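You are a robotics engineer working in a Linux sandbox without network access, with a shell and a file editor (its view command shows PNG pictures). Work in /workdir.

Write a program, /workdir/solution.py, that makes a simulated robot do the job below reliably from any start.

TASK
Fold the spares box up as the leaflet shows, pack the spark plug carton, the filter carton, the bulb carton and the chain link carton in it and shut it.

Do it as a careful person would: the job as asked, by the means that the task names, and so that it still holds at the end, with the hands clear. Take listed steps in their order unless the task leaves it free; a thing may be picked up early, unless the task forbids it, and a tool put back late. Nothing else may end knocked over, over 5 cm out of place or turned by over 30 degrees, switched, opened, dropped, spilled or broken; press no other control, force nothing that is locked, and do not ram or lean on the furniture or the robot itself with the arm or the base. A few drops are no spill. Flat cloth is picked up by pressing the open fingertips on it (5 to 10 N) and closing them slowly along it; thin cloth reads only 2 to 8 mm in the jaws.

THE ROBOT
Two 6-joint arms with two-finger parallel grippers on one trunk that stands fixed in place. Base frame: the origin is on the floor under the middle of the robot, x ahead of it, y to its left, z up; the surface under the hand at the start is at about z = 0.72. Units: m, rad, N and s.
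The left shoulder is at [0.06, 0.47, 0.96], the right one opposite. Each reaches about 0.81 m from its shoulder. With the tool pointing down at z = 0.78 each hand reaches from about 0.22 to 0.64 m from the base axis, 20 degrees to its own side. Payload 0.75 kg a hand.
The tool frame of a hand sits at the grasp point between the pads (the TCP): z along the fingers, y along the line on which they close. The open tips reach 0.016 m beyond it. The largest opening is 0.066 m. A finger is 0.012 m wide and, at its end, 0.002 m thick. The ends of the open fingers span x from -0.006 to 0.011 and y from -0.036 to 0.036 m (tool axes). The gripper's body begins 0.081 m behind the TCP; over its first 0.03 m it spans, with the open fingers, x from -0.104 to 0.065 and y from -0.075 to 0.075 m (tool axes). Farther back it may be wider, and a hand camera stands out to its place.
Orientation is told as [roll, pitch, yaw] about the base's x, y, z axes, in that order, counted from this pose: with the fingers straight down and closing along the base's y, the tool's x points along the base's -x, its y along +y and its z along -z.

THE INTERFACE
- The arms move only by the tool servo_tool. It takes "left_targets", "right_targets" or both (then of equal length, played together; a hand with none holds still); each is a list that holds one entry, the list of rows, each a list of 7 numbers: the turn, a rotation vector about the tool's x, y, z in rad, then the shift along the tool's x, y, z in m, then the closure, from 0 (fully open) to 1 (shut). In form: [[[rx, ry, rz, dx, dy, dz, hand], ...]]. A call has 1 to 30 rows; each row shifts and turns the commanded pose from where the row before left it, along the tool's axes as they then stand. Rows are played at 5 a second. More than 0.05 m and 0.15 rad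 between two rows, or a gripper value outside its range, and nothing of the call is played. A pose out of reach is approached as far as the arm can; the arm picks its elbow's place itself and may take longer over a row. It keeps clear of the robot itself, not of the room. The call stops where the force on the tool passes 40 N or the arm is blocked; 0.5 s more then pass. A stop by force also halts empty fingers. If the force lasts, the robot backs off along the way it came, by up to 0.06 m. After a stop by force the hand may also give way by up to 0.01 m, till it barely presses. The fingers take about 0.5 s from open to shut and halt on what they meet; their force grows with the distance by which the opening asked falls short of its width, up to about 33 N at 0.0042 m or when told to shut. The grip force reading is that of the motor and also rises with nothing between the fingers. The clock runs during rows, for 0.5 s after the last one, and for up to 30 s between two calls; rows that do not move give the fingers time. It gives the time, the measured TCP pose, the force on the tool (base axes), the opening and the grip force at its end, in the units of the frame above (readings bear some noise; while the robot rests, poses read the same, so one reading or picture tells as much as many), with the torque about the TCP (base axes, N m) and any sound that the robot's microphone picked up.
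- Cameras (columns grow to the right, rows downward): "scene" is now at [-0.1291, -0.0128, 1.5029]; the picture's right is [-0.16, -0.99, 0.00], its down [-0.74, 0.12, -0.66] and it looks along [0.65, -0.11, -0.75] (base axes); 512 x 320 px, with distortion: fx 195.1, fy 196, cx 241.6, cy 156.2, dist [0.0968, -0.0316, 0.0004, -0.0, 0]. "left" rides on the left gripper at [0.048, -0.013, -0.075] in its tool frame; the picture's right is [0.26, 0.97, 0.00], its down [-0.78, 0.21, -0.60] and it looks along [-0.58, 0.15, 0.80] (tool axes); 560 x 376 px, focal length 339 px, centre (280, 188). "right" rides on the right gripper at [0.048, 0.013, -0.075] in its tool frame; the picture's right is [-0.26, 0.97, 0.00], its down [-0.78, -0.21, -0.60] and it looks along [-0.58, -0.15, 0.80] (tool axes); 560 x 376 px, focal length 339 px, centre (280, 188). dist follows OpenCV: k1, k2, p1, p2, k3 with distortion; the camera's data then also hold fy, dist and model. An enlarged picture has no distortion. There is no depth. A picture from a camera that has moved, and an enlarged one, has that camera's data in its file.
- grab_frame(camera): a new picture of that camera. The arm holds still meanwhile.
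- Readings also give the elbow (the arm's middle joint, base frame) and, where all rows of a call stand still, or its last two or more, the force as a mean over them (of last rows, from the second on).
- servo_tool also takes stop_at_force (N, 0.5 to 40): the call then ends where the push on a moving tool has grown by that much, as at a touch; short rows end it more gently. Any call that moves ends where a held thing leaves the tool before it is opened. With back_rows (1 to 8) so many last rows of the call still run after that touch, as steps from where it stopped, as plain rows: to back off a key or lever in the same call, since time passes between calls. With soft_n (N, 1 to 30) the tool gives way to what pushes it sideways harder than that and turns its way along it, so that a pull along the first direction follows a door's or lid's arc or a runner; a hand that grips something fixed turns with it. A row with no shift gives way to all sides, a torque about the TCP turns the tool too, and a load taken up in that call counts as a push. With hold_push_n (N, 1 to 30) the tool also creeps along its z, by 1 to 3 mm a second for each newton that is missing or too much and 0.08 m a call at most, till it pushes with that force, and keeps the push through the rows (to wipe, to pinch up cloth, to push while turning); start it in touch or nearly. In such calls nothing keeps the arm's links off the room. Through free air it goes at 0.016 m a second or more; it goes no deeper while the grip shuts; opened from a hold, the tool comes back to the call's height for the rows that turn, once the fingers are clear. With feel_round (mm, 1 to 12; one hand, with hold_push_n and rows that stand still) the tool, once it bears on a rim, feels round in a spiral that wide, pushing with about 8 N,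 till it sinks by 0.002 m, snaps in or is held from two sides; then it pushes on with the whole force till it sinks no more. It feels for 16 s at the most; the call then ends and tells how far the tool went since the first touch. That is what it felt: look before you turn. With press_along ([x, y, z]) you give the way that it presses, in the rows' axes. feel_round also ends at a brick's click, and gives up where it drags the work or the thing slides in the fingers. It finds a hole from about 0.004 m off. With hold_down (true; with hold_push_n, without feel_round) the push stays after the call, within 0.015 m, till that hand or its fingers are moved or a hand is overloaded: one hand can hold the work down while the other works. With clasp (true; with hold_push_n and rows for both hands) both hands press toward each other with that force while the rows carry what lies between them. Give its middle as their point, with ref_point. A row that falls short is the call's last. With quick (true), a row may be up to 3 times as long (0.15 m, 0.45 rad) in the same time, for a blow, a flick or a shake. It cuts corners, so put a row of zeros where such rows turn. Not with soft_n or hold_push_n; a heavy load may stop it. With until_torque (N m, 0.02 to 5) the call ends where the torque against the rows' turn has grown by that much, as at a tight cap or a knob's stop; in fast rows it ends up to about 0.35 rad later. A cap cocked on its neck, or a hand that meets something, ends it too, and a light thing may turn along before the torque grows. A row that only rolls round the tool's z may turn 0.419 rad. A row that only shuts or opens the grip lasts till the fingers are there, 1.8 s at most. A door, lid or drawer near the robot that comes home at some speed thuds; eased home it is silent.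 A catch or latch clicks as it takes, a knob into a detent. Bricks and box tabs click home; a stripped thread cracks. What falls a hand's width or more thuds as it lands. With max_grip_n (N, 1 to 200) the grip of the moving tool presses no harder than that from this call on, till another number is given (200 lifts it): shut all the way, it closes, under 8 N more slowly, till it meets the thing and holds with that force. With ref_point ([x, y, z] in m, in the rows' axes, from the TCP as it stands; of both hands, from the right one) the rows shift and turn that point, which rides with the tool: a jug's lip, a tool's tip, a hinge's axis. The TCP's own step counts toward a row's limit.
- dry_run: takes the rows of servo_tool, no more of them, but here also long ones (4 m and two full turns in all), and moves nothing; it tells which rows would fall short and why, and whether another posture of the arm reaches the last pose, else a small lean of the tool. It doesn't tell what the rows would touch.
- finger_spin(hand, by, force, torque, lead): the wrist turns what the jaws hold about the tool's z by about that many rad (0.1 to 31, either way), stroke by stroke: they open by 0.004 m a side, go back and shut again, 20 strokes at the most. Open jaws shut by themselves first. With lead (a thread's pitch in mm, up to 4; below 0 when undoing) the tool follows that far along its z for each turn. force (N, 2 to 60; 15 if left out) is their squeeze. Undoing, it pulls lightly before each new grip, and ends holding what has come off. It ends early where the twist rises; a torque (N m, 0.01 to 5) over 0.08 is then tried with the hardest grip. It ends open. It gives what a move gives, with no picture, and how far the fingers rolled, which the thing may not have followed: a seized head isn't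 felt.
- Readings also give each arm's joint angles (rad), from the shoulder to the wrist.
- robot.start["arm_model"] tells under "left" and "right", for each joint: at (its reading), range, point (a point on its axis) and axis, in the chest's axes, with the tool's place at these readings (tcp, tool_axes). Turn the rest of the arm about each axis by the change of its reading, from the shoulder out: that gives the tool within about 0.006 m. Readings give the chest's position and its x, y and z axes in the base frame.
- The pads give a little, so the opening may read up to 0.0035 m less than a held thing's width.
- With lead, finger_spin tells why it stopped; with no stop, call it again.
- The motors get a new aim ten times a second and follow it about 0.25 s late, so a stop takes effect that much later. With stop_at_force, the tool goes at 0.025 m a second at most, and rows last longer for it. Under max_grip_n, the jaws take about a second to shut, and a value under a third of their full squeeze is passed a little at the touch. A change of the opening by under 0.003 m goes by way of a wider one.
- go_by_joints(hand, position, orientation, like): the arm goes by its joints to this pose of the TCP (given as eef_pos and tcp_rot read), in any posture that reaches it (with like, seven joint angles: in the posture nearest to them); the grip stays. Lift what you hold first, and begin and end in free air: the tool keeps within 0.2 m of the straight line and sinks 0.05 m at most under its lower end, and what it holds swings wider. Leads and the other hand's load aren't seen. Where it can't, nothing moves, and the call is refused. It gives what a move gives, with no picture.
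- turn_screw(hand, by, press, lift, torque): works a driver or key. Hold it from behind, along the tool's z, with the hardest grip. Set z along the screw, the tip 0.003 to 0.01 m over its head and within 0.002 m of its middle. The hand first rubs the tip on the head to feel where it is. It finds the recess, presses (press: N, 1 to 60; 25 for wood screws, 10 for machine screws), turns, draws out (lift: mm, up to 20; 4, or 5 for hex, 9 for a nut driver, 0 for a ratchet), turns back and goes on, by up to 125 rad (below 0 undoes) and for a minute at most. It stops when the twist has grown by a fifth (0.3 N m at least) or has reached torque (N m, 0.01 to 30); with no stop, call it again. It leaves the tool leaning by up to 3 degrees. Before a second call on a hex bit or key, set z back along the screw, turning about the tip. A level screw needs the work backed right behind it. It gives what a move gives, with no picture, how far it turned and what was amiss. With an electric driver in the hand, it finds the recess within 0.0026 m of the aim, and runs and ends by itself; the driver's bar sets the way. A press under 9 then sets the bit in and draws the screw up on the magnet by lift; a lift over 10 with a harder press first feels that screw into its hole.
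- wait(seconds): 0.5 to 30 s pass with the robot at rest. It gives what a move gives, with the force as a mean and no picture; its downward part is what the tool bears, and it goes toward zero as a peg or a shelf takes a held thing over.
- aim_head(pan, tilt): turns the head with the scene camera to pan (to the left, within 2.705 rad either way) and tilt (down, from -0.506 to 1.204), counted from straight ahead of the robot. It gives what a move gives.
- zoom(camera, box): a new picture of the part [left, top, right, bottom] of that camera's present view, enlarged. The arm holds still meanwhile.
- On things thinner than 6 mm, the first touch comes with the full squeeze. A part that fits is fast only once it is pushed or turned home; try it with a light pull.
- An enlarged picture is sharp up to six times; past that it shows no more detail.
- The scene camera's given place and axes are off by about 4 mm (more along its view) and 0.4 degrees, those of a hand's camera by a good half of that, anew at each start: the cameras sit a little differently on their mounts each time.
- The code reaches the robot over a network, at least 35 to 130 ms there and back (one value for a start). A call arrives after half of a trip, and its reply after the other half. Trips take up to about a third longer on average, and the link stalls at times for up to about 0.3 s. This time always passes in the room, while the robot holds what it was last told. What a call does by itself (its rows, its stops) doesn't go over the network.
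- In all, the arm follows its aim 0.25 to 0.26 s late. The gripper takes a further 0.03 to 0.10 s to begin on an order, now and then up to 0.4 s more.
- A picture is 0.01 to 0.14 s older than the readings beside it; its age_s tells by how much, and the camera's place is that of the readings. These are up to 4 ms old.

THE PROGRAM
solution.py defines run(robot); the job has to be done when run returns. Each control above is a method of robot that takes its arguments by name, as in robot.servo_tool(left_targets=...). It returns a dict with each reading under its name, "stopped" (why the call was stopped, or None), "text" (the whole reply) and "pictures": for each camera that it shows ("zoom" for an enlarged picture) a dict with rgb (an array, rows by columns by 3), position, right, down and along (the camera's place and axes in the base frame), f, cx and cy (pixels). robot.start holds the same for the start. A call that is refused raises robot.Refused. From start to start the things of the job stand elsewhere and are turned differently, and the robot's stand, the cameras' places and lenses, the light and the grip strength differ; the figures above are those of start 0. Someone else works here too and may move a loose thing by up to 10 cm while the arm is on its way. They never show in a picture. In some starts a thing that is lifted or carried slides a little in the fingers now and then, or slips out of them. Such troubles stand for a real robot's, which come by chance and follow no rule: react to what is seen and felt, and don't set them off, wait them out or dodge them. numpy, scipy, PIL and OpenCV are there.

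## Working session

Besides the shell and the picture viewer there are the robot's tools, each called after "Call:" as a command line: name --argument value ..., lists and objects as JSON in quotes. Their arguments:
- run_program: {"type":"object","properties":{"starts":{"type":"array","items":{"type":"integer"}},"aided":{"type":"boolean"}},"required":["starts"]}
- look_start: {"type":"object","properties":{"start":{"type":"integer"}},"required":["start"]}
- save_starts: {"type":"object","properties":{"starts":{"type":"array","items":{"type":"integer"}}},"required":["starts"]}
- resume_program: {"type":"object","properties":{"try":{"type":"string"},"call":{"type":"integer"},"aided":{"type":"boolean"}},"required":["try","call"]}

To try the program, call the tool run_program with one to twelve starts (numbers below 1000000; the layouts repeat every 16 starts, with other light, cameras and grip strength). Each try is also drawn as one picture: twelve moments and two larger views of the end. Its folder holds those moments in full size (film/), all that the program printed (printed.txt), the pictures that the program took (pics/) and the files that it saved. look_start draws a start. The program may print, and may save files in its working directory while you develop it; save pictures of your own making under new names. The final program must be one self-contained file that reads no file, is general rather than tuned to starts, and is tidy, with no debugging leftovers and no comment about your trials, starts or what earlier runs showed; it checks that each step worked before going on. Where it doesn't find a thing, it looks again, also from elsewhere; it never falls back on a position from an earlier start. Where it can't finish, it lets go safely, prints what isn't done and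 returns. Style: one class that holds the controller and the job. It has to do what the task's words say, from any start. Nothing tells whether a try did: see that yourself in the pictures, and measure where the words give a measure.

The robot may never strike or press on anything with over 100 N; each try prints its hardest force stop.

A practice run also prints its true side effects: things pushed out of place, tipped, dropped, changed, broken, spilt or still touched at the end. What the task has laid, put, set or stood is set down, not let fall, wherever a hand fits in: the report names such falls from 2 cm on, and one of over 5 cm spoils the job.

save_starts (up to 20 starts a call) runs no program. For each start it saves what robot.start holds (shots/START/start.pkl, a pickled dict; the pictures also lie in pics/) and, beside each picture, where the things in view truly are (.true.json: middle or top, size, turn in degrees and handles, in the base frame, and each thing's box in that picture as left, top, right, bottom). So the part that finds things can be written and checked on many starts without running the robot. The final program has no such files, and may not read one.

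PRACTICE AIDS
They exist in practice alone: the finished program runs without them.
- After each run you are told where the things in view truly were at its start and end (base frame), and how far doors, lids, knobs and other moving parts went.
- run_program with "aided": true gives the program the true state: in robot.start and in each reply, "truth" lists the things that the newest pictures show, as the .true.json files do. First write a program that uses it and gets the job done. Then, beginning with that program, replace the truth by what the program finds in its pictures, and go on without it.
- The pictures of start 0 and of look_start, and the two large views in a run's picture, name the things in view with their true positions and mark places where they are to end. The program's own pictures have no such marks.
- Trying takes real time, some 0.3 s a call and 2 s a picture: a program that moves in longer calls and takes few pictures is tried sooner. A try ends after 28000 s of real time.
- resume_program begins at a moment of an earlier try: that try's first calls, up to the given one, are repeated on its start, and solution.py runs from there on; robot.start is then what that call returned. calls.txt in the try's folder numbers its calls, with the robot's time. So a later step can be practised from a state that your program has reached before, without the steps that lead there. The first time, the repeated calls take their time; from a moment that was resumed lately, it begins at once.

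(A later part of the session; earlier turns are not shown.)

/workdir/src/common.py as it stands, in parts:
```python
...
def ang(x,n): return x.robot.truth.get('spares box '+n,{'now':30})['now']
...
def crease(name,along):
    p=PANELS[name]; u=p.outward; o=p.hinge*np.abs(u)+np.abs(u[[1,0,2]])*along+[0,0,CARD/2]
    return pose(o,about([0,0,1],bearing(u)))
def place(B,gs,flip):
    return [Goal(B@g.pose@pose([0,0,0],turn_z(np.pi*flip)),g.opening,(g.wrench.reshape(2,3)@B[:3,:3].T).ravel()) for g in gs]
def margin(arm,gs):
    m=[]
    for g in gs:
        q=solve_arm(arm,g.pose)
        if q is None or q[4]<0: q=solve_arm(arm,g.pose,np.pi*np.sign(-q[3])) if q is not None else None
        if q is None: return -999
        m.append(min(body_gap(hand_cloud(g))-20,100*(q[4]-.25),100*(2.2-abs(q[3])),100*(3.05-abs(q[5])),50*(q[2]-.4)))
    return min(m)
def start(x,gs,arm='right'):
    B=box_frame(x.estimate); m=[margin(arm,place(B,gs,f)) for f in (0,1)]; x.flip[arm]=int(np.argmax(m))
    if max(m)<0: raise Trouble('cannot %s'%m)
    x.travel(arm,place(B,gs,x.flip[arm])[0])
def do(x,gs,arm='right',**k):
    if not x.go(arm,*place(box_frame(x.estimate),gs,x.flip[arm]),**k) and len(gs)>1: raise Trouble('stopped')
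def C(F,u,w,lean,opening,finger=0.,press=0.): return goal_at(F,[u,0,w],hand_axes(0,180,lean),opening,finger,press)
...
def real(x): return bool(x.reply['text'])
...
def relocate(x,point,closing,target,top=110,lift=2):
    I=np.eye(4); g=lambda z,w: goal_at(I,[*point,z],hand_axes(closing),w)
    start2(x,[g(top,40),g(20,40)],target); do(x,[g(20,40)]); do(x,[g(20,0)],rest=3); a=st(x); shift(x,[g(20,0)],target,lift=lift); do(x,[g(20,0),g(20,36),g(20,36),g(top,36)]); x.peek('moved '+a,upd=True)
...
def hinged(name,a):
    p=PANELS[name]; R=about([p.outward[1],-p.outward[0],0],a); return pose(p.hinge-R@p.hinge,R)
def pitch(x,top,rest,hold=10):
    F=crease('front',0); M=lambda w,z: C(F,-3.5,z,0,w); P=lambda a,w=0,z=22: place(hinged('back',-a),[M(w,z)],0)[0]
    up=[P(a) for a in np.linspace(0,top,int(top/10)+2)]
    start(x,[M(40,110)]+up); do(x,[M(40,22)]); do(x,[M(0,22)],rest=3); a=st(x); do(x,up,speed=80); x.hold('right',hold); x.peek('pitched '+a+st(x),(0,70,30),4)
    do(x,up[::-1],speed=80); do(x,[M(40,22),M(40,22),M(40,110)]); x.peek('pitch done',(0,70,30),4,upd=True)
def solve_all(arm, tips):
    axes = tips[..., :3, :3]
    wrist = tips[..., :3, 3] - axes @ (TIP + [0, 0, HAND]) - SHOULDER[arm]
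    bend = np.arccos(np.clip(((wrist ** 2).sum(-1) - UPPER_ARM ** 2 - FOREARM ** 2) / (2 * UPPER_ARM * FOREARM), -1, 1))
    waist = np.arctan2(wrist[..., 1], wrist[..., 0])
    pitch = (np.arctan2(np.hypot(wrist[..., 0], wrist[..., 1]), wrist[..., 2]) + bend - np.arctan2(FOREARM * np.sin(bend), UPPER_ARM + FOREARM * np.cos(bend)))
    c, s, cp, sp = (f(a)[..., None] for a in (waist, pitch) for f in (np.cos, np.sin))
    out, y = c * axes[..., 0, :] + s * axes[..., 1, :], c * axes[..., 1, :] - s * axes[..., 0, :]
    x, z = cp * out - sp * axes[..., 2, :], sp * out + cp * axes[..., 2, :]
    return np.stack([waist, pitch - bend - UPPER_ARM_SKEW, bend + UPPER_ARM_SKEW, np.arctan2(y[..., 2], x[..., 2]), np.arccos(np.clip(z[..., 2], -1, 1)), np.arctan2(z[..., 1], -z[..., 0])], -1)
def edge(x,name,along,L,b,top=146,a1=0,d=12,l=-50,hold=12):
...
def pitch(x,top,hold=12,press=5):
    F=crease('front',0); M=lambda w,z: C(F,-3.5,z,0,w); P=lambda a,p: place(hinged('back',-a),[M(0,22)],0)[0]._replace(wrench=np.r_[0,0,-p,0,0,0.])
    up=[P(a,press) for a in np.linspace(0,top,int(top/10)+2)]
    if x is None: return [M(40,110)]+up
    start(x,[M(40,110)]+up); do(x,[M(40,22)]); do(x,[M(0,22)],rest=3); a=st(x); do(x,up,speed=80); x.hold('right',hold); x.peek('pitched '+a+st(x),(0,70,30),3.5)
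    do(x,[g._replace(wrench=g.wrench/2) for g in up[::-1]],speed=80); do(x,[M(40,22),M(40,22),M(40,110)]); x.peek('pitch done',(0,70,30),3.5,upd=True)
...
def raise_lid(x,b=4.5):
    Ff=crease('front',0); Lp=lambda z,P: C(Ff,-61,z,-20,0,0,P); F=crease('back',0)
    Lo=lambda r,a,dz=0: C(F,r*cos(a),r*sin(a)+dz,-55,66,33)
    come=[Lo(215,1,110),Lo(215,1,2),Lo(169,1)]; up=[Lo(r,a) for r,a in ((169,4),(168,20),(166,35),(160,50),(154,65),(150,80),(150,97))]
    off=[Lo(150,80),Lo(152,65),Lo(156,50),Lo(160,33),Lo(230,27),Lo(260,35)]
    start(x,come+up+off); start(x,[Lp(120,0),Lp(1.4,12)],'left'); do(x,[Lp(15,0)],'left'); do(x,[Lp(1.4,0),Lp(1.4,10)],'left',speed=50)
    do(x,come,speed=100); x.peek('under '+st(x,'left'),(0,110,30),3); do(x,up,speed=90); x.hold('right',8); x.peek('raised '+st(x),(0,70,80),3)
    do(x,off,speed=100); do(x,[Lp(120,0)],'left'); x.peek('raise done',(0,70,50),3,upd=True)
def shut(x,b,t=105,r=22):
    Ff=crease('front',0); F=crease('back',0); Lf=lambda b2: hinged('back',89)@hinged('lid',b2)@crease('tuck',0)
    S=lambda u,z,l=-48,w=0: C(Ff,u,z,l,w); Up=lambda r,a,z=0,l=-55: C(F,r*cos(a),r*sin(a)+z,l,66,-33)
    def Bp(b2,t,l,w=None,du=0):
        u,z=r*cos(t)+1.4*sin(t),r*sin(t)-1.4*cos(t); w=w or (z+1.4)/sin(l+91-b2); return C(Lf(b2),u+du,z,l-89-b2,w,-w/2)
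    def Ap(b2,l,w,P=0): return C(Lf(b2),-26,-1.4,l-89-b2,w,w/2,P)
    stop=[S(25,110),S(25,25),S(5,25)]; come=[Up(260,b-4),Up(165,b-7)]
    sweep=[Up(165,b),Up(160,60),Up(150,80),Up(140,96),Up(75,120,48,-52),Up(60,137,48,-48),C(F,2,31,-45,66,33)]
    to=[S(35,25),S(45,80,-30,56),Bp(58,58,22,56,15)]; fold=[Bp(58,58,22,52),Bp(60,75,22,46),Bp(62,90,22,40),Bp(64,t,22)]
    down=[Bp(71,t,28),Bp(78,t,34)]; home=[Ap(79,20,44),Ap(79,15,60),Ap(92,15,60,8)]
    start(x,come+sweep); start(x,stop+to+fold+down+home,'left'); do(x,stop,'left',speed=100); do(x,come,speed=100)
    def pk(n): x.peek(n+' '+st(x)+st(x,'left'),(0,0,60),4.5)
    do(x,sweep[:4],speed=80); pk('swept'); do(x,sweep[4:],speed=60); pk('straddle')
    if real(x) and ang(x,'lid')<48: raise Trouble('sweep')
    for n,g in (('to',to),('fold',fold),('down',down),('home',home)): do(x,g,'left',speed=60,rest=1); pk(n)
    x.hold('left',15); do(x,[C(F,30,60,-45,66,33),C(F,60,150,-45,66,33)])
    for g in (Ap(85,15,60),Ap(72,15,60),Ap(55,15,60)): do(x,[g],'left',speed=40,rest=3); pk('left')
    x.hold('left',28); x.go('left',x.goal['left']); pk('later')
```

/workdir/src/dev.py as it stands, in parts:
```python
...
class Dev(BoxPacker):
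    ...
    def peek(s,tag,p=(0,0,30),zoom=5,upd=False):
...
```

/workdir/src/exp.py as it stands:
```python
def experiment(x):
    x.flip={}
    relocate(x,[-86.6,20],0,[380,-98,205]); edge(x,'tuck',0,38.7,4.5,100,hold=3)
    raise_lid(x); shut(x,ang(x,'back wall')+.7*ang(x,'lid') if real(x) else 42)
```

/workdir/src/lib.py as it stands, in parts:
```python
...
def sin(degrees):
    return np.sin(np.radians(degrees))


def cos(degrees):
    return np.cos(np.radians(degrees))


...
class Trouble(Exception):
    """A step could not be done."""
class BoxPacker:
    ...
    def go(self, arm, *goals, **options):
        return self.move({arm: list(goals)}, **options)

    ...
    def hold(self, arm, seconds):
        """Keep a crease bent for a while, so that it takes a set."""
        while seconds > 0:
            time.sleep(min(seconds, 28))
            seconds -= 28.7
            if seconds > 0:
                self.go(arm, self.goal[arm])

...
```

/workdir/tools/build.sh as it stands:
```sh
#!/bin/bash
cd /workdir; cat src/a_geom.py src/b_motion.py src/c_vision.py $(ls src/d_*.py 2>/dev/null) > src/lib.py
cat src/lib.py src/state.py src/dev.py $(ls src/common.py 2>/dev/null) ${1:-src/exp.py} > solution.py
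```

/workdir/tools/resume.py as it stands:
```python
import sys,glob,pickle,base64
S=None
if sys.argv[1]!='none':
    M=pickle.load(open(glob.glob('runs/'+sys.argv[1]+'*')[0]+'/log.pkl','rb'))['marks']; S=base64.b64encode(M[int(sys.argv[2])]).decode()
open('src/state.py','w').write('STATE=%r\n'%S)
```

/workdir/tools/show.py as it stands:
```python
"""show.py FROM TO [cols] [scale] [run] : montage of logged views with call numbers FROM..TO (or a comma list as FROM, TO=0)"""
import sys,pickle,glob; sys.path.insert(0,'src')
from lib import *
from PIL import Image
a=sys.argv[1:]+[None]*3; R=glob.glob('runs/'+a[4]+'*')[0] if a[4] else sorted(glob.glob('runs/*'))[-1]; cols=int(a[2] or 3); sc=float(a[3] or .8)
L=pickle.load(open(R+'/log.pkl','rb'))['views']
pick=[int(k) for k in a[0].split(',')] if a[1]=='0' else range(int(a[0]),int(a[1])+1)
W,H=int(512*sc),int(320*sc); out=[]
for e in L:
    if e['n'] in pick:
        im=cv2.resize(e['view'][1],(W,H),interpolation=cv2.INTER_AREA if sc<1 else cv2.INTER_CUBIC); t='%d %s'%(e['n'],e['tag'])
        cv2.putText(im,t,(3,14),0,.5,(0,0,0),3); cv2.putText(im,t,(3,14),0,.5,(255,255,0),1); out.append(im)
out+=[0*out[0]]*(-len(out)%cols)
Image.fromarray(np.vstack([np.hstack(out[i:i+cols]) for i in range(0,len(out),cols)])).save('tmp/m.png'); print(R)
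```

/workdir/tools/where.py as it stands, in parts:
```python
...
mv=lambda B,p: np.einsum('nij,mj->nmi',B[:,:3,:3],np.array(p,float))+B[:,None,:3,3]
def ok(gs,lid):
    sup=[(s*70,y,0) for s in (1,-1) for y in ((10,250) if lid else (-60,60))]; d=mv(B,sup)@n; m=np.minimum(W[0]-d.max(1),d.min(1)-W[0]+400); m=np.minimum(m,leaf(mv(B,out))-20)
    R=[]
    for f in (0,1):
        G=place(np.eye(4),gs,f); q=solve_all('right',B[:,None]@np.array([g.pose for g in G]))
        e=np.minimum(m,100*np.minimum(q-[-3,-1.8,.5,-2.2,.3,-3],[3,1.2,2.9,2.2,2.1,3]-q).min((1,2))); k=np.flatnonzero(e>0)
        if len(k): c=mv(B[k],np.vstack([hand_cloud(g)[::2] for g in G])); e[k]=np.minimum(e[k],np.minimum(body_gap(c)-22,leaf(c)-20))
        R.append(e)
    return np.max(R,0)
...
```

View /workdir/start0/pics/000_scene.png

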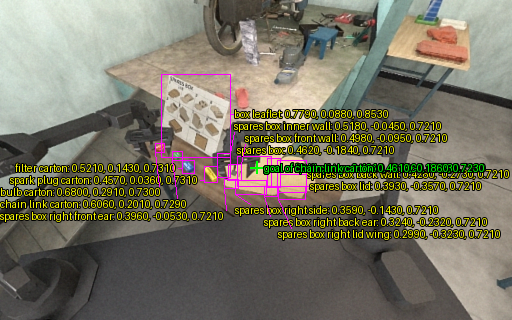

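View /workdir/runs/040_start15/film.png

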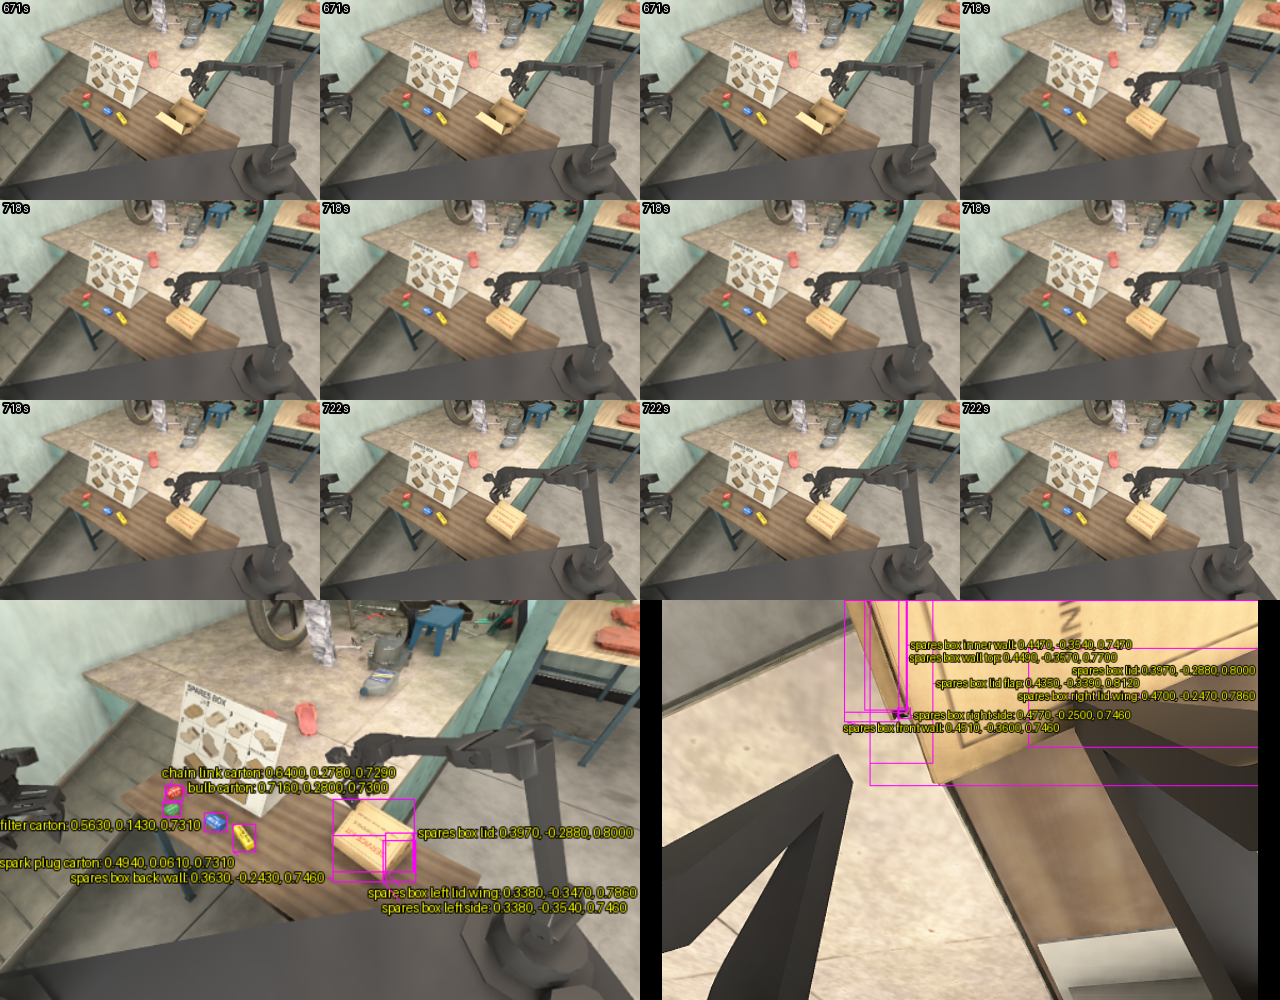

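```bash
cd /workdir; python3 - <<'E'
import re
s=open('src/common.py').read()
s=s.replace("if max(m)<0: raise Trouble('cannot %s'%m)","if max(m)<0: raise Trouble('cannot %s %s'%(arm,[[int(margin(arm,[g])) for g in place(B,gs,f)] for f in (0,1)]))")
open('src/common.py','w').write(s)
E
sed -i 's/l\[:150\]/l[:300]/' tools/mock.py; bash tools/build.sh; python3 tools/mock.py 15; cat runs/040_start15/printed.txt | tail -30
```

```text
lw=87 rs=89 wt=80
# 221 raised w 66.0 g 0 Fz 0 dz 15.2 | moved [-123.5  128.3  -85.1] tilt 0 bw=5 fw=90 iw=99 lbe=84 lfe=90 llw=87 ls=90 rbe=78 rfe=90 rlw=87 rs=89 wt=80
# 224 raise done moved [-123.5  128.3  -85.1] tilt 0 bw=5 fw=90 iw=99 lbe=84 lfe=90 llw=87 ls=90 rbe=78 rfe=90 rlw=87 rs=89 wt=80

  File "solution.py", line 641, in run
  File "solution.py", line 846, in experiment
  File "solution.py", line 835, in shut
  File "solution.py", line 686, in start
<run_path>.Trouble: cannot left [[-11, -60, -56, -62, 7, 39, 35, 37, 37, 38, 31, 9, 41, 38, 39], [-17, -64, -59, -65, 7, 39, 35, 36, 37, 38, 32, 10, 41, 37, 39]]

t 71.7 []
left [-1.05, -0.23, 0.83, -0.04, 0.8, -0.24] [-0.24, 1.09, 1.98, -0.0, 1.4, 1.68]
right [-0.11, 0.37, 0.86, -0.27, 0.83, -1.29] [0.78, 1.0, 1.82, 1.01, 1.67, 2.38]
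# 239 lid grip w 40.1 g 33 Fz 0 dz -1.9 | moved [ 2.4 -1.8  1. ] tilt 1 bw=37 lbe=85 llw=87 ls=89 l=7 lf=103 rbe=84 rfe=90 rlw=89 rs=89
# 241 lid w 40.1 g 33 Fz 4 dz -1.8 | moved [-0.7 -5.8  2. ] tilt 0 bw=90 fw=90 iw=100 lfe=90 l=51 lf=103 rbe=90 rlw=88 rs=89 wt=79
# 243 lid w 65.8 g 1 Fz -1 dz -0.4 | moved [ 0.3 -7.8  1. ] tilt 0 bw=90 fw=90 iw=100 lfe=90 l=52 lf=103 rbe=90 rlw=88 rs=89 wt=79
# 245 lid w 65.8 g 0 Fz -2 dz -1.7 | moved [ 0.3 -7.8  1. ] tilt 0 bw=90 fw=90 iw=100 lfe=90 l=71 lf=103 rbe=90 rlw=88 rs=89 wt=79
# 247 lid w 65.5 g 0 Fz 5 dz -2.7 | moved [-0.4 -8.6  0. ] tilt 0 bw=90 fw=90 iw=100 lfe=90 l=92 lf=103 rbe=90 rlw=88 rs=89 wt=79
# 249 lid left moved [-0.4 -8.6  0. ] tilt 0 bw=88 fw=90 iw=100 llw=88 l=88 lf=103 rbe=90 rlw=88 rs=90 wt=79
# 251 lid left moved [-1.  -9.4 -1. ] tilt 0 bw=86 fw=90 iw=100 llw=88 l=79 lf=103 rbe=89 rlw=88 rs=90 wt=79
# 253 lid left moved [ -0.2 -10.   -1. ] tilt 0 bw=84 fw=90 iw=100 llw=88 l=68 lf=103 rbe=89 rlw=88 rs=90 wt=79
```

```bash
cd /workdir; sed -i 's/S=lambda u,z,l=-48,w=0/S=lambda u,z,l=-37,w=0/' src/common.py; sed -i 's/\[380,-98,205\]/[385,-175,205]/' src/exp.py; sed -i 's/Lp=lambda z,P: C(Ff,-61,z,-20,0,0,P)/Lp=lambda z,P: C(Ff,-85,z,-42,0,0,P)/' src/common.py; bash tools/build.sh; python3 tools/mock.py 15 | tail -5
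```

```text
<run_path>.Trouble: cannot left [[10, -999], [10, -999]]

t 37.800000000000004 []
left [-0.24, -0.23, 1.98, -0.0, 1.4, -0.24] [-0.24, -0.23, 1.98, -0.0, 1.4, -0.24]
right [-0.21, 0.37, 0.9, -0.29, 0.75, -1.4] [0.66, 0.99, 1.82, 0.7, 1.74, 2.33]
```

```bash
cd /workdir; cat > src/exp.py <<'E'
def experiment(x):
    x.flip={}; x.loud=False
    relocate(x,[-86.6,20],0,[385,-170,205]); edge(x,'tuck',0,38.7,4.5,100,hold=3)
    pitch(x,88); shut(x,ang(x,'back wall')+.7*ang(x,'lid') if real(x) else 42)
E
bash tools/build.sh; python3 tools/mock.py 15 | tail -5
```

```text
<run_path>.Trouble: cannot left [[14, -3, 3, -6, 23, 5, -999, -3, 0, 1, 21, 31, 11, 0, 5], [13, -3, 2, -6, 23, 5, -999, -3, -1, 1, 21, 31, 10, 0, 5]]

t 67.2 []
left [-0.24, -0.23, 1.98, -0.0, 1.4, -0.24] [-0.24, -0.23, 1.98, -0.0, 1.4, -0.24]
right [-0.24, 0.37, 0.9, -0.29, 0.76, -1.4] [0.89, 0.99, 1.82, 1.21, 1.79, 2.33]
```

```bash
cd /workdir; python3 - <<'E'
s=open('src/common.py').read()
s=s.replace("    start(x,come+sweep); start(x,stop","    if x is None: return dict(right=come+sweep,left=stop+to+fold+down+home)\n    start(x,come+sweep); start(x,stop").replace("l=-37,w=0","l=-45,w=0")
open('src/common.py','w').write(s)
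s=open('tools/where.py').read()
s=s.replace("def ok(gs,lid):","def ok(gs,lid,arm='right'):\n    if isinstance(gs,dict): return np.min([ok(g,lid,a) for a,g in gs.items()],0)").replace("solve_all('right'","solve_all(arm")
open('tools/where.py','w').write(s)
E
bash tools/build.sh; python3 tools/where.py 15 "shut(None,42);close(None,37,7);dict(left=shut(None,42)['left'][3:],right=shut(None,42)['right'][-1:])"; python3 tools/where.py 6 "shut(None,42);close(None,37,7);dict(left=shut(None,42)['left'][3:],right=shut(None,42)['right'][-1:])"
```

```text
shut(None,42) 100
   180:(400,-80)24/42 200:(460,0)9/4
close(None,37,7) 499
   -20:(220,-460)7/2 0:(220,-460)18/6 20:(260,-420)25/21 40:(360,-320)27/20 60:(420,-280)6/1 160:(440,-240)6/1 180:(400,-240)35/67 200:(420,-180)42/100 220:(400,-60)26/35
dict(left=shut(None,42)['left'][3:],right=shut(None,42)['right'][-1:]) 120
   180:(400,-80)24/44 200:(460,0)10/8
shut(None,42) 17
   180:(280,-100)11/17
close(None,37,7) 103
   180:(340,-160)20/11 200:(380,-120)30/29 220:(400,-60)26/23
dict(left=shut(None,42)['left'][3:],right=shut(None,42)['right'][-1:]) 38
   180:(320,-100)17/24
```

```bash
cd /workdir; sed -i 's/\[385,-170,205\]/[395,-85,185]/' src/exp.py; bash tools/build.sh; python3 tools/mock.py 15 | tail -5; python3 tools/where.py 15 "pitch(None,88);edge(None,'tuck',0,38.7,4.5,100)"
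```

```text
t 139.20000000000002 []
left [-0.96, -0.23, 0.91, -1.55, 0.46, -0.44] [-0.24, 0.9, 1.98, -0.0, 1.4, 2.64]
right [-0.22, 0.27, 0.85, -0.27, 0.64, -1.19] [0.95, 1.01, 2.03, 1.64, 1.48, 0.81]
pitch(None,88) 493
   0:(300,-460)9/10 20:(360,-400)22/28 40:(460,-320)34/50 60:(520,-260)25/17 80:(520,-240)14/3 160:(400,-160)10/16 180:(360,-100)28/57 200:(320,-80)37/40 220:(320,-100)26/34
edge(None,'tuck',0,38.7,4.5,100) 569
   -40:(220,-500)10/2 -20:(260,-460)12/12 0:(300,-440)17/19 20:(400,-380)15/3 40:(500,-300)12/6 60:(580,-220)6/2 160:(460,-100)9/11 180:(420,-40)31/78 200:(340,-60)41/84 220:(240,-100)34/60 240:(220,-220)15/10
```

Call:
resume_program --try "035_start15" --call 198 --aided true

```text
start 15: the program ran to its end; ended at 729 s after 48 calls; force stops 0; side effects: none; picture: runs/041_start15/film.png
truly, at the start (base frame, m): spares box middle [0.487, -0.185, 0.721], turned 144.0 degrees; spark plug carton middle [0.494, 0.061, 0.731], turned -153.0 degrees; spares box inside top [0.486, -0.187, 0.723], turned 144.0 degrees; filter carton middle [0.563, 0.143, 0.731], turned 45.0 degrees; bulb carton middle [0.716, 0.28, 0.73], turned 124.0 degrees; chain link carton middle [0.64, 0.278, 0.729], turned 122.0 degrees; spares box right side middle [0.398, -0.12, 0.721], turned to 0.0 degrees (shut 90.0, open 0.0); spares box right back ear middle [0.342, -0.197, 0.721], turned to 0.0 degrees (shut 90.0, open 0.0); spares box right front ear middle [0.456, -0.042, 0.721], turned to -0.0 degrees (shut 90.0, open 0.0); spares box right lid wing middle [0.294, -0.279, 0.721], turned to 0.0 degrees (shut 90.0, open 0.0); spares box back wall middle [0.43, -0.263, 0.721], turned to -0.0 degrees (shut 90.0, open 0.0); spares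 box front wall middle [0.544, -0.108, 0.721], turned to -0.0 degrees (shut 90.0, open 0.0); spares box wall top middle [0.56, -0.086, 0.721], turned to -0.0 degrees (shut 90.0, open 0.0); spares box lid middle [0.376, -0.335, 0.721], turned to -0.0 degrees (shut 90.0, open 0.0); spares box inner wall middle [0.576, -0.065, 0.721], turned to -0.0 degrees (shut 90.0, open 0.0); spares box left side middle [0.576, -0.251, 0.721], turned to 0.0 degrees (shut 90.0, open 0.0)
truly, at the end (base frame, m): spares box middle [0.394, -0.097, 0.721], turned -174.0 degrees; spark plug carton middle [0.494, 0.061, 0.731], turned -153.0 degrees; spares box inside top [0.394, -0.099, 0.723], turned -174.0 degrees; filter carton middle [0.563, 0.143, 0.731], turned 45.0 degrees; bulb carton middle [0.716, 0.28, 0.73], turned 124.0 degrees; chain link carton middle [0.64, 0.278, 0.729], turned 122.0 degrees; spares box lid flap middle [0.405, -0.199, 0.896], turned to 74.0 degrees (shut 90.0, open 0.0); spares box wall top middle [0.387, -0.029, 0.77], turned to 78.2 degrees (shut 90.0, open 0.0); spares box lid middle [0.406, -0.209, 0.823], turned to 35.9 degrees (shut 90.0, open 0.0); spares box inner wall middle [0.387, -0.033, 0.747], turned to 100.8 degrees (shut 90.0, open 0.0); spares box front wall middle [0.386, -0.026, 0.746], turned to 89.5 degrees (shut 90.0, open 0.0); spares box right front ear middle [0.329, -0.036, 0.746], turned to 89.6 degrees (shut 90.0, open 0.0); spares box left lid wing middle [0.487, -0.183, 0.828], turned to 87.1 degrees (shut 90.0, open 0.0); spares box right lid wing middle [0.322, -0.2, 0.828], turned to 87.2 degrees (shut 90.0, open 0.0); spares box right side middle [0.308, -0.107, 0.746], turned to 88.7 degrees (shut 90.0, open 0.0);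 spares box left side middle [0.48, -0.088, 0.746], turned to 89.3 degrees (shut 90.0, open 0.0)
truly, parts that move: spares box right side turns from 90 (shut) to 0 (open) degrees: 0 at the start, 0 to 88.8 on the way, 88.7 at the end; spares box right back ear turns from 90 (shut) to 0 (open) degrees: 0 at the start, 0 to 90.1 on the way, 89 at the end; spares box right front ear turns from 90 (shut) to 0 (open) degrees: -0 at the start, -0 to 90 on the way, 89.6 at the end; spares box right lid wing turns from 90 (shut) to 0 (open) degrees: 0 at the start, 0 to 87.3 on the way, 87.2 at the end; spares box back wall turns from 90 (shut) to 0 (open) degrees: -0 at the start, -0 to 90.5 on the way, 83.1 at the end; spares box front wall turns from 90 (shut) to 0 (open) degrees: -0 at the start, -0 to 90.5 on the way, 89.5 at the end; spares box wall top turns from 90 (shut) to 0 (open) degrees: -0 at the start, -0 to 80.3 on the way, 78.2 at the end; spares box lid turns from 90 (shut) to 0 (open) degrees: -0 at the start, -0.8 to 64.9 on the way, 35.9 at the end
# 204 moved w 1.9 g 33 Fz 3 dz -0.3 | moved [-0.   1.1 -0.1] tilt 0 bw=5 fw=90 iw=99 lbe=84 lfe=90 llw=87 ls=90 rbe=78 rfe=90 wt=80
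# 208 edge grip w 1.9 g 33 Fz -4 dz -1.7 | moved [-0.9  1.1 -1. ] tilt 2 bw=5 iw=99 lbe=84 llw=87 ls=90 l=2 lf=38 rbe=78 rlw=87 rs=89
# 210 held w 1.9 g 34 Fz 7 dz 0.4 | moved [-2.9  1.3 -1. ] tilt 5 bw=5 iw=99 lbe=84 llw=87 ls=90 lf=99 rbe=78 rlw=87 rs=89
# 212 released moved [0.1 1.  0. ] tilt 0 bw=5 lbe=84 llw=87 ls=90 l=-1 lf=54 rbe=78 rlw=87 rs=89 wt=80
# 217 pitched w 8.4 g 33 Fz 3 dz 0.3 |w 9.1 g 33 Fz 13 dz 1.0 | moved [-2.2 78.5  1. ] tilt 82 bw=82 fw=90 iw=100 lbe=89 lfe=90 ls=89 l=7 rbe=89 rs=89 wt=80
# 220 pitch done moved [ 0.2  2.  -1. ] tilt 0 bw=38 fw=90 iw=101 lbe=85 lfe=90 ls=89 rbe=84 rfe=90 rs=89 wt=78
# 226 swept w 66.0 g 0 Fz 4 dz -1.9 |w 0.0 g 23 Fz 2 dz -0.5 | moved [-1.4 -5.9  0. ] tilt 0 bw=83 fw=90 iw=101 lfe=90 llw=86 l=17 lf=51 rfe=90 rlw=87 wt=78
# 228 straddle w 66.0 g 0 Fz 6 dz 2.1 |w 0.0 g 23 Fz 3 dz -0.9 | moved [-1.4 -5.9  0. ] tilt 0 bw=90 fw=90 iw=101 lbe=90 lfe=90 llw=87 l=51 rbe=90 rfe=90 wt=78
# 231 to w 66.0 g 0 Fz 21 dz 10.5 |w 54.2 g 0 Fz -1 dz -6.1 | moved [ -6.8 -11.6   0. ] tilt 0 bw=90 iw=101 lbe=90 lfe=90 llw=87 l=33 lf=71 rbe=90 rlw=87 wt=78
# 233 fold w 65.8 g 0 Fz 8 dz 1.6 |w 30.0 g 0 Fz 7 dz 4.9 | moved [ -4.2 -16.8   3. ] tilt 0 bw=81 fw=90 iw=101 lbe=89 lfe=90 llw=87 l=53 lf=133 rbe=89 wt=78
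# 235 down w 66.0 g 0 Fz 3 dz -1.3 |w 30.7 g 0 Fz -2 dz -0.7 | moved [  1.3 -10.1   5. ] tilt 0 bw=82 fw=90 iw=101 lbe=89 lfe=90 l=61 lf=131 rbe=89 rfe=90 wt=78
# 237 home w 66.0 g 0 Fz 3 dz -1.2 |w 59.8 g 0 Fz 3 dz -9.0 | moved [-3.1 -0.8  3. ] tilt 0 bw=83 fw=90 iw=101 lbe=89 lfe=90 l=65 lf=124 rbe=89 rfe=90 wt=78
# 240 left w 66.0 g 0 Fz -4 dz -1.0 |w 60.0 g 0 Fz -5 dz -4.2 | moved [2.3 4.9 2. ] tilt 0 fw=90 iw=101 lfe=90 llw=87 ls=89 l=36 lf=74 rfe=90 rlw=87 wt=78
# 242 left w 66.0 g 0 Fz -4 dz -0.5 |w 60.0 g 0 Fz -3 dz -2.8 | moved [2.3 4.9 2. ] tilt 0 fw=90 iw=101 lfe=90 llw=87 ls=89 l=36 lf=74 rfe=90 rlw=87 wt=78
# 244 left w 66.0 g 0 Fz -4 dz -0.5 |w 60.0 g 0 Fz 0 dz 0.8 | moved [2.3 4.9 2. ] tilt 0 fw=90 iw=101 lfe=90 llw=87 ls=89 l=36 lf=74 rfe=90 rlw=87 wt=78
# 246 later w 66.0 g 0 Fz -1 dz 3.8 |w 60.0 g 0 Fz -0 dz 0.4 | moved [2.3 4.9 2. ] tilt 0 fw=90 iw=101 lfe=90 llw=87 l=36 lf=74 rfe=90 rlw=87 rs=89 wt=78
```

```bash
cd /workdir; python3 tools/show.py 220 240 3 .85
```

```text
runs/041_start15
```

View /workdir/tmp/m.png

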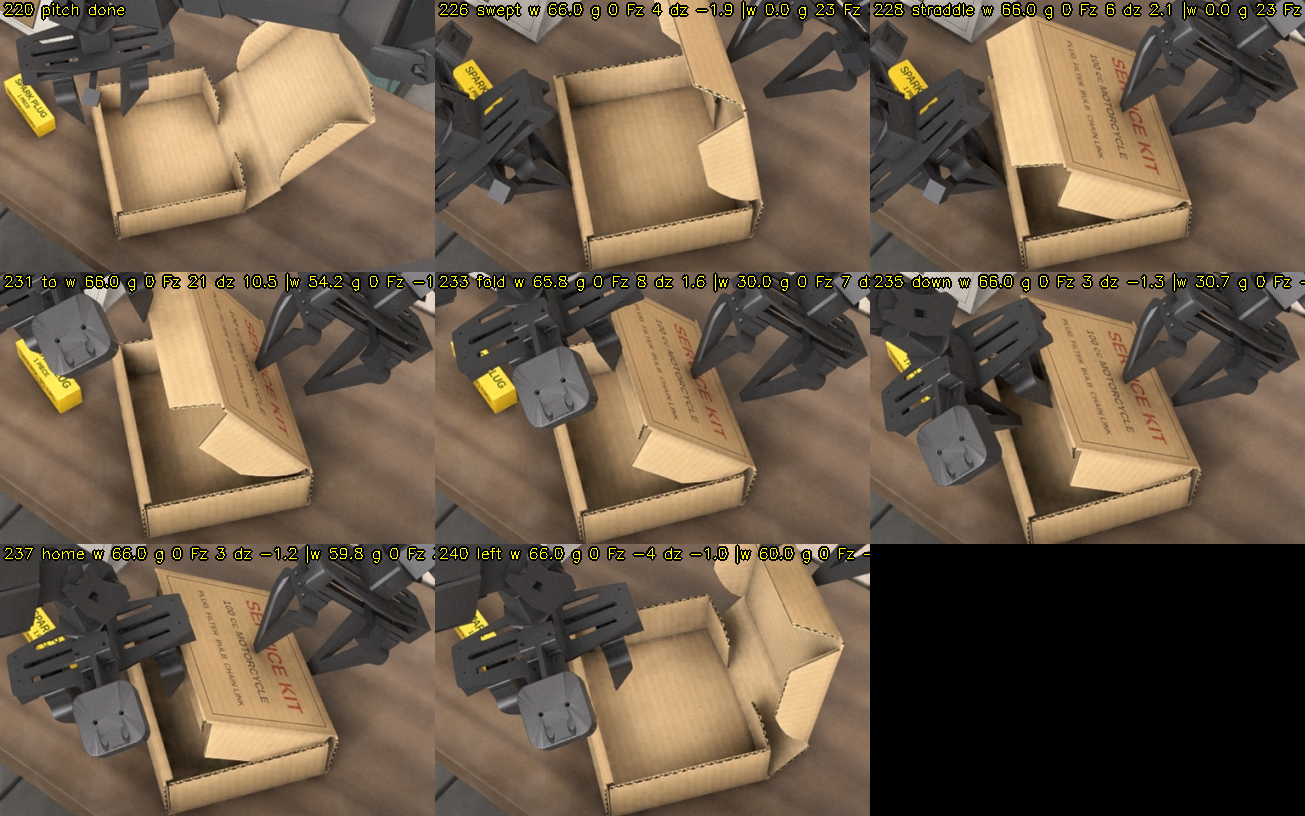

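```bash
cd /workdir
python3 tools/resume.py 041 228; cat > src/exp.py <<'E'
def experiment(x,t=105,r=24):
    x.peek('go',(0,0,60),4.5,upd=True); x.loud=True
    Ff=crease('front',0); F=crease('back',0); Lf=lambda b2: hinged('back',89.5)@hinged('lid',b2)@crease('tuck',0)
    S=lambda u,z,l=-45,w=0: C(Ff,u,z,l,w)
    def Bp(b2,t,l,w=None,du=0):
        u,z=r*cos(t)+1.4*sin(t),r*sin(t)-1.4*cos(t); w=w or (z+1.4)/sin(l+91-b2); return C(Lf(b2),u+du,z,l-89-b2,w,-w/2)
    def Ap(b2,l,w,P=0): return C(Lf(b2),-26,-1.4,l-89-b2,w,w/2,P)
    to=[S(30,30),S(30,150,-30),Bp(42,54,22,54),Bp(54,54,22,54)]; fold=[Bp(58,60,22,52),Bp(60,75,22,46),Bp(62,90,22,40),Bp(64,t,22)]
    down=[Bp(71,t,28),Bp(78,t-4,34)]; home=[Ap(79,20,44),Ap(79,15,60),Ap(92,15,60,8)]
    def pk(n): x.peek(n,(0,0,60),4.5)
    for n,g in (('to',to),('fold',fold),('down',down),('home',home)): do(x,g,'left',speed=60,rest=1); pk(n)
    x.hold('left',15); do(x,[C(F,30,60,-45,66,33),C(F,60,150,-45,66,33)])
    for g in (Ap(85,15,60),Ap(72,15,60),Ap(55,15,60)): do(x,[g],'left',speed=40,rest=3); pk('left')
    x.hold('left',28); x.go('left',x.goal['left']); pk('later')
E
bash tools/build.sh; python3 tools/mock.py 15 | tail -5
```

```text
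t 66.2 []
left [-0.95, 0.5, 0.84, -1.48, 0.48, -0.6] [-0.75, 0.9, 1.7, -0.16, 1.12, 2.7]
right [0.34, 0.26, 1.91, 0.96, 0.74, -0.67] [0.47, 0.61, 1.96, 1.29, 0.95, -0.4]
```

Call:
resume_program --try "041_start15" --call 228 --aided true

```text
start 15: the program ran to its end; ended at 731 s after 19 calls; force stops 0; side effects: kit box lid is still touched; picture: runs/042_start15/film.png
truly, at the start (base frame, m): spares box middle [0.487, -0.185, 0.721], turned 144.0 degrees; spark plug carton middle [0.494, 0.061, 0.731], turned -153.0 degrees; spares box inside top [0.486, -0.187, 0.723], turned 144.0 degrees; filter carton middle [0.563, 0.143, 0.731], turned 45.0 degrees; bulb carton middle [0.716, 0.28, 0.73], turned 124.0 degrees; chain link carton middle [0.64, 0.278, 0.729], turned 122.0 degrees; spares box right side middle [0.398, -0.12, 0.721], turned to 0.0 degrees (shut 90.0, open 0.0); spares box right back ear middle [0.342, -0.197, 0.721], turned to 0.0 degrees (shut 90.0, open 0.0); spares box right front ear middle [0.456, -0.042, 0.721], turned to -0.0 degrees (shut 90.0, open 0.0); spares box right lid wing middle [0.294, -0.279, 0.721], turned to 0.0 degrees (shut 90.0, open 0.0); spares box back wall middle [0.43, -0.263, 0.721], turned to -0.0 degrees (shut 90.0, open 0.0); spares box front wall middle [0.544, -0.108, 0.721], turned to -0.0 degrees (shut 90.0, open 0.0); spares box wall top middle [0.56, -0.086, 0.721], turned to -0.0 degrees (shut 90.0, open 0.0); spares box lid middle [0.376, -0.335, 0.721], turned to -0.0 degrees (shut 90.0, open 0.0); spares box inner wall middle [0.576, -0.065, 0.721], turned to -0.0 degrees (shut 90.0, open 0.0); spares box left side middle [0.576, -0.251, 0.721], turned to 0.0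 degrees (shut 90.0, open 0.0)
truly, at the end (base frame, m): spares box middle [0.399, -0.086, 0.721], turned -177.0 degrees; spark plug carton middle [0.494, 0.061, 0.731], turned -153.0 degrees; filter carton middle [0.563, 0.143, 0.731], turned 45.0 degrees; bulb carton middle [0.716, 0.28, 0.73], turned 124.0 degrees; chain link carton middle [0.64, 0.278, 0.729], turned 122.0 degrees; spares box lid flap middle [0.396, -0.032, 0.836], turned to 44.3 degrees (shut 90.0, open 0.0); spares box wall top middle [0.395, -0.017, 0.77], turned to 79.0 degrees (shut 90.0, open 0.0); spares box lid middle [0.4, -0.107, 0.805], turned to 64.7 degrees (shut 90.0, open 0.0); spares box inner wall middle [0.395, -0.021, 0.747], turned to 100.0 degrees (shut 90.0, open 0.0); spares box front wall middle [0.394, -0.014, 0.746], turned to 89.5 degrees (shut 90.0, open 0.0); spares box right lid wing middle [0.316, -0.099, 0.791], turned to 87.6 degrees (shut 90.0, open 0.0); spares box right front ear middle [0.337, -0.021, 0.746], turned to 89.6 degrees (shut 90.0, open 0.0); spares box left lid wing middle [0.482, -0.09, 0.791], turned to 87.6 degrees (shut 90.0, open 0.0); spares box right side middle [0.312, -0.091, 0.746], turned to 88.9 degrees (shut 90.0, open 0.0); spares box back wall middle [0.403, -0.16, 0.745], turned to 83.0 degrees (shut 90.0, open 0.0); box leaflet middle [0.782, 0.088, 0.853], turned -135.0 degrees
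truly, parts that move: spares box right side turns from 90 (shut) to 0 (open) degrees: 0 at the start, 0 to 89 on the way, 88.9 at the end; spares box right back ear turns from 90 (shut) to 0 (open) degrees: 0 at the start, 0 to 90 on the way, 89.5 at the end; spares box right front ear turns from 90 (shut) to 0 (open) degrees: -0 at the start, -0 to 90.1 on the way, 89.6 at the end; spares box right lid wing turns from 90 (shut) to 0 (open) degrees: 0 at the start, 0 to 87.6 on the way, 87.6 at the end; spares box back wall turns from 90 (shut) to 0 (open) degrees: -0 at the start, -0 to 90.5 on the way, 83 at the end; spares box front wall turns from 90 (shut) to 0 (open) degrees: -0 at the start, -0 to 90.6 on the way, 89.5 at the end; spares box wall top turns from 90 (shut) to 0 (open) degrees: -0 at the start, -0 to 80.3 on the way, 79 at the end; spares box lid turns from 90 (shut) to 0 (open) degrees: -0 at the start, -0.8 to 87.2 on the way, 64.7 at the end
# 229 go moved [-1.4 -5.9  0. ] tilt 0 bw=90 fw=90 iw=101 lbe=90 lfe=90 llw=87 l=51 rbe=90 rfe=90 wt=78
    231 l err [ 2.3  1.3 -0.5] rot [-0.2 -0.3 -0.4] F [-1.9  3.3 -1.2] w 54.0 g 0
# 232 to moved [-0.9  1.1  0. ] tilt 0 bw=90 iw=101 lbe=90 llw=87 ls=89 l=55 lf=54 rbe=90 rlw=87 wt=78
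    233 l err [ 0.6 -1.1  1.7] rot [-0.4  0.  -0.3] F [ 4.4 -6.8  3.8] w 33.6 g 1
# 234 fold moved [-1.6  6.1  0. ] tilt 0 bw=88 fw=90 iw=101 lbe=90 llw=87 l=69 lf=80 rbe=89 rfe=90 wt=78
    235 l err [-3.7  3.4 14.9] rot [1.2 0.7 0.2] F [-1.6 -0.4  8.8] w 34.6 g 0
# 236 down moved [-2.5  7.2  0. ] tilt 0 bw=86 fw=90 iw=100 lbe=89 lfe=90 l=79 lf=74 rbe=89 rfe=90 wt=78
    237 l err [-0.2  4.1 12.7] rot [ 1.   0.3 -0.2] F [ 1.3 -2.1 17. ] w 59.5 g 0
# 238 home moved [-0.9  2.1 -1. ] tilt 0 bw=89 fw=91 iw=100 lbe=90 lfe=90 l=87 lf=33 rbe=90 rfe=90 wt=79
    239 r err [ 1.9 -0.6 -1.8] rot [-0.4 -0.1 -0.1] F [ 0.  -1.2 -4.3] w 66.0 g 0
    240 l err [-0.3  1.1  1.5] rot [ 0.3 -0.1  0.1] F [-2.7  3.6 -2.8] w 59.5 g 0
# 241 left moved [-0.9  1.1 -1. ] tilt 0 fw=90 iw=100 lfe=90 llw=88 l=86 lf=36 rfe=90 rlw=88 rs=89 wt=79
    242 l err [ 0.2 -0.8 -2.8] rot [-0.  -0.3  0.4] F [ 1.2 -2.1 -3.7] w 59.8 g 0
# 243 left moved [-0.9  1.1 -1. ] tilt 0 fw=90 iw=100 lfe=90 llw=88 l=78 lf=44 rfe=90 rlw=88 rs=89 wt=79
    244 l err [-0.3 -0.4  1.2] rot [-0.  -0.2  0.2] F [  6.6 -11.3   0.8] w 59.8 g 0
# 245 left moved [-2.   0.1 -1. ] tilt 0 fw=90 iw=100 lfe=90 llw=88 l=65 lf=44 rfe=90 rlw=88 rs=89 wt=79
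    246 l err [-0.   1.1  0.7] rot [-0.  -0.2  0.2] F [ 2.1 -2.5  1.5] w 59.8 g 0
# 247 later moved [-2.   0.1 -1. ] tilt 0 fw=90 iw=100 lfe=90 llw=88 l=65 lf=44 rfe=90 rlw=88 rs=89 wt=79
```

```bash
cd /workdir; python3 tools/show.py 232 238 2 1.2
```

```text
runs/042_start15
```

View /workdir/tmp/m.png

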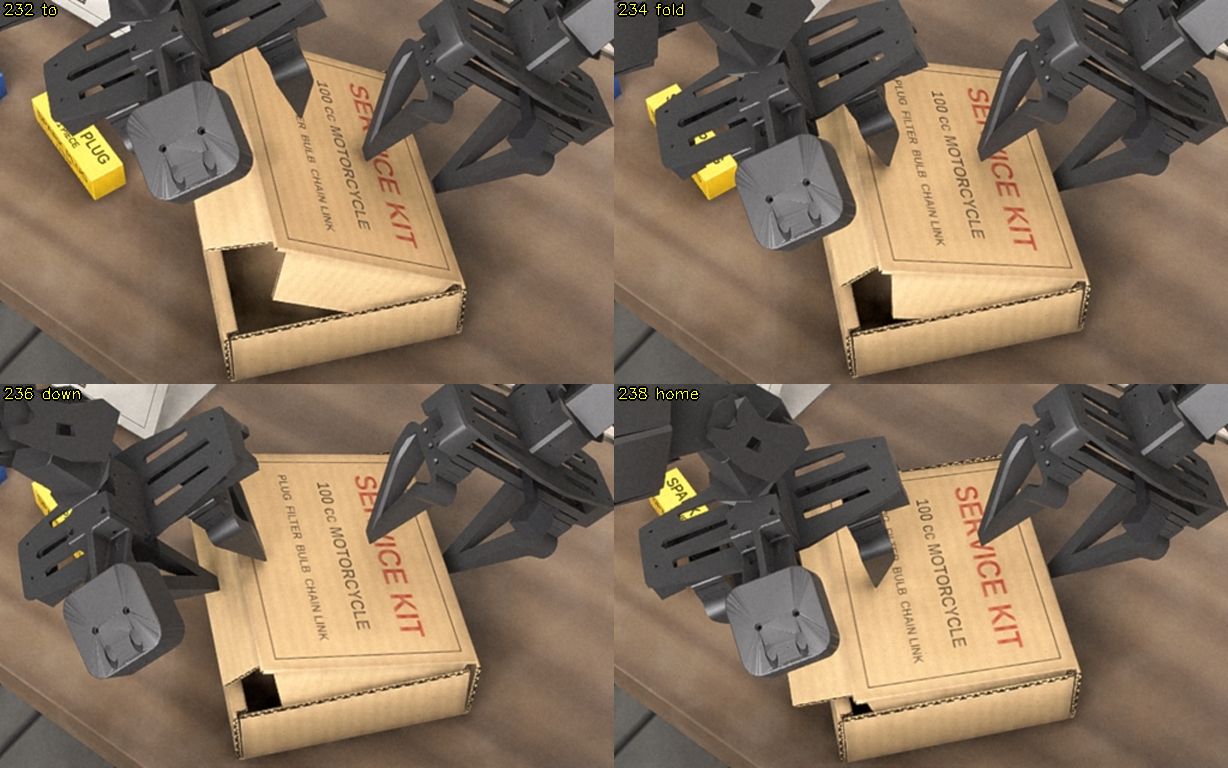

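```bash
cd /workdir; python3 - <<'E'
s=open('src/exp.py').read()
s=s.replace("t=105,r=24","t=108,r=26").replace("x.peek('go',(0,0,60),4.5,upd=True); ","")
s=s.replace("Bp(42,54,22,54),Bp(54,54,22,54)]; fold=[Bp(58,60,22,52),Bp(60,75,22,46),Bp(62,90,22,40),Bp(64,t,22)]","Bp(42,54,22,54,6),Bp(53,54,22,54,6)]; fold=[Bp(54,60,22,52,5),Bp(55,75,22,46,2),Bp(56,90,22,40),Bp(58,t,22)]")
s=s.replace("down=[Bp(71,t,28),Bp(78,t-4,34)]","down=[Bp(68,t,26),Bp(78,t-4,34)]").replace("('down',down)","('down1',down[:1]),('down',down[1:])")
open('src/exp.py','w').write(s)
E
bash tools/build.sh; python3 tools/mock.py 15 | tail -5
```

```text
t 66.7 []
left [-0.96, 0.51, 0.84, -1.47, 0.48, -0.62] [-0.76, 0.91, 1.68, -0.16, 1.12, 2.67]
right [0.33, 0.25, 1.91, 0.96, 0.74, -0.68] [0.47, 0.61, 1.97, 1.29, 0.95, -0.41]
```

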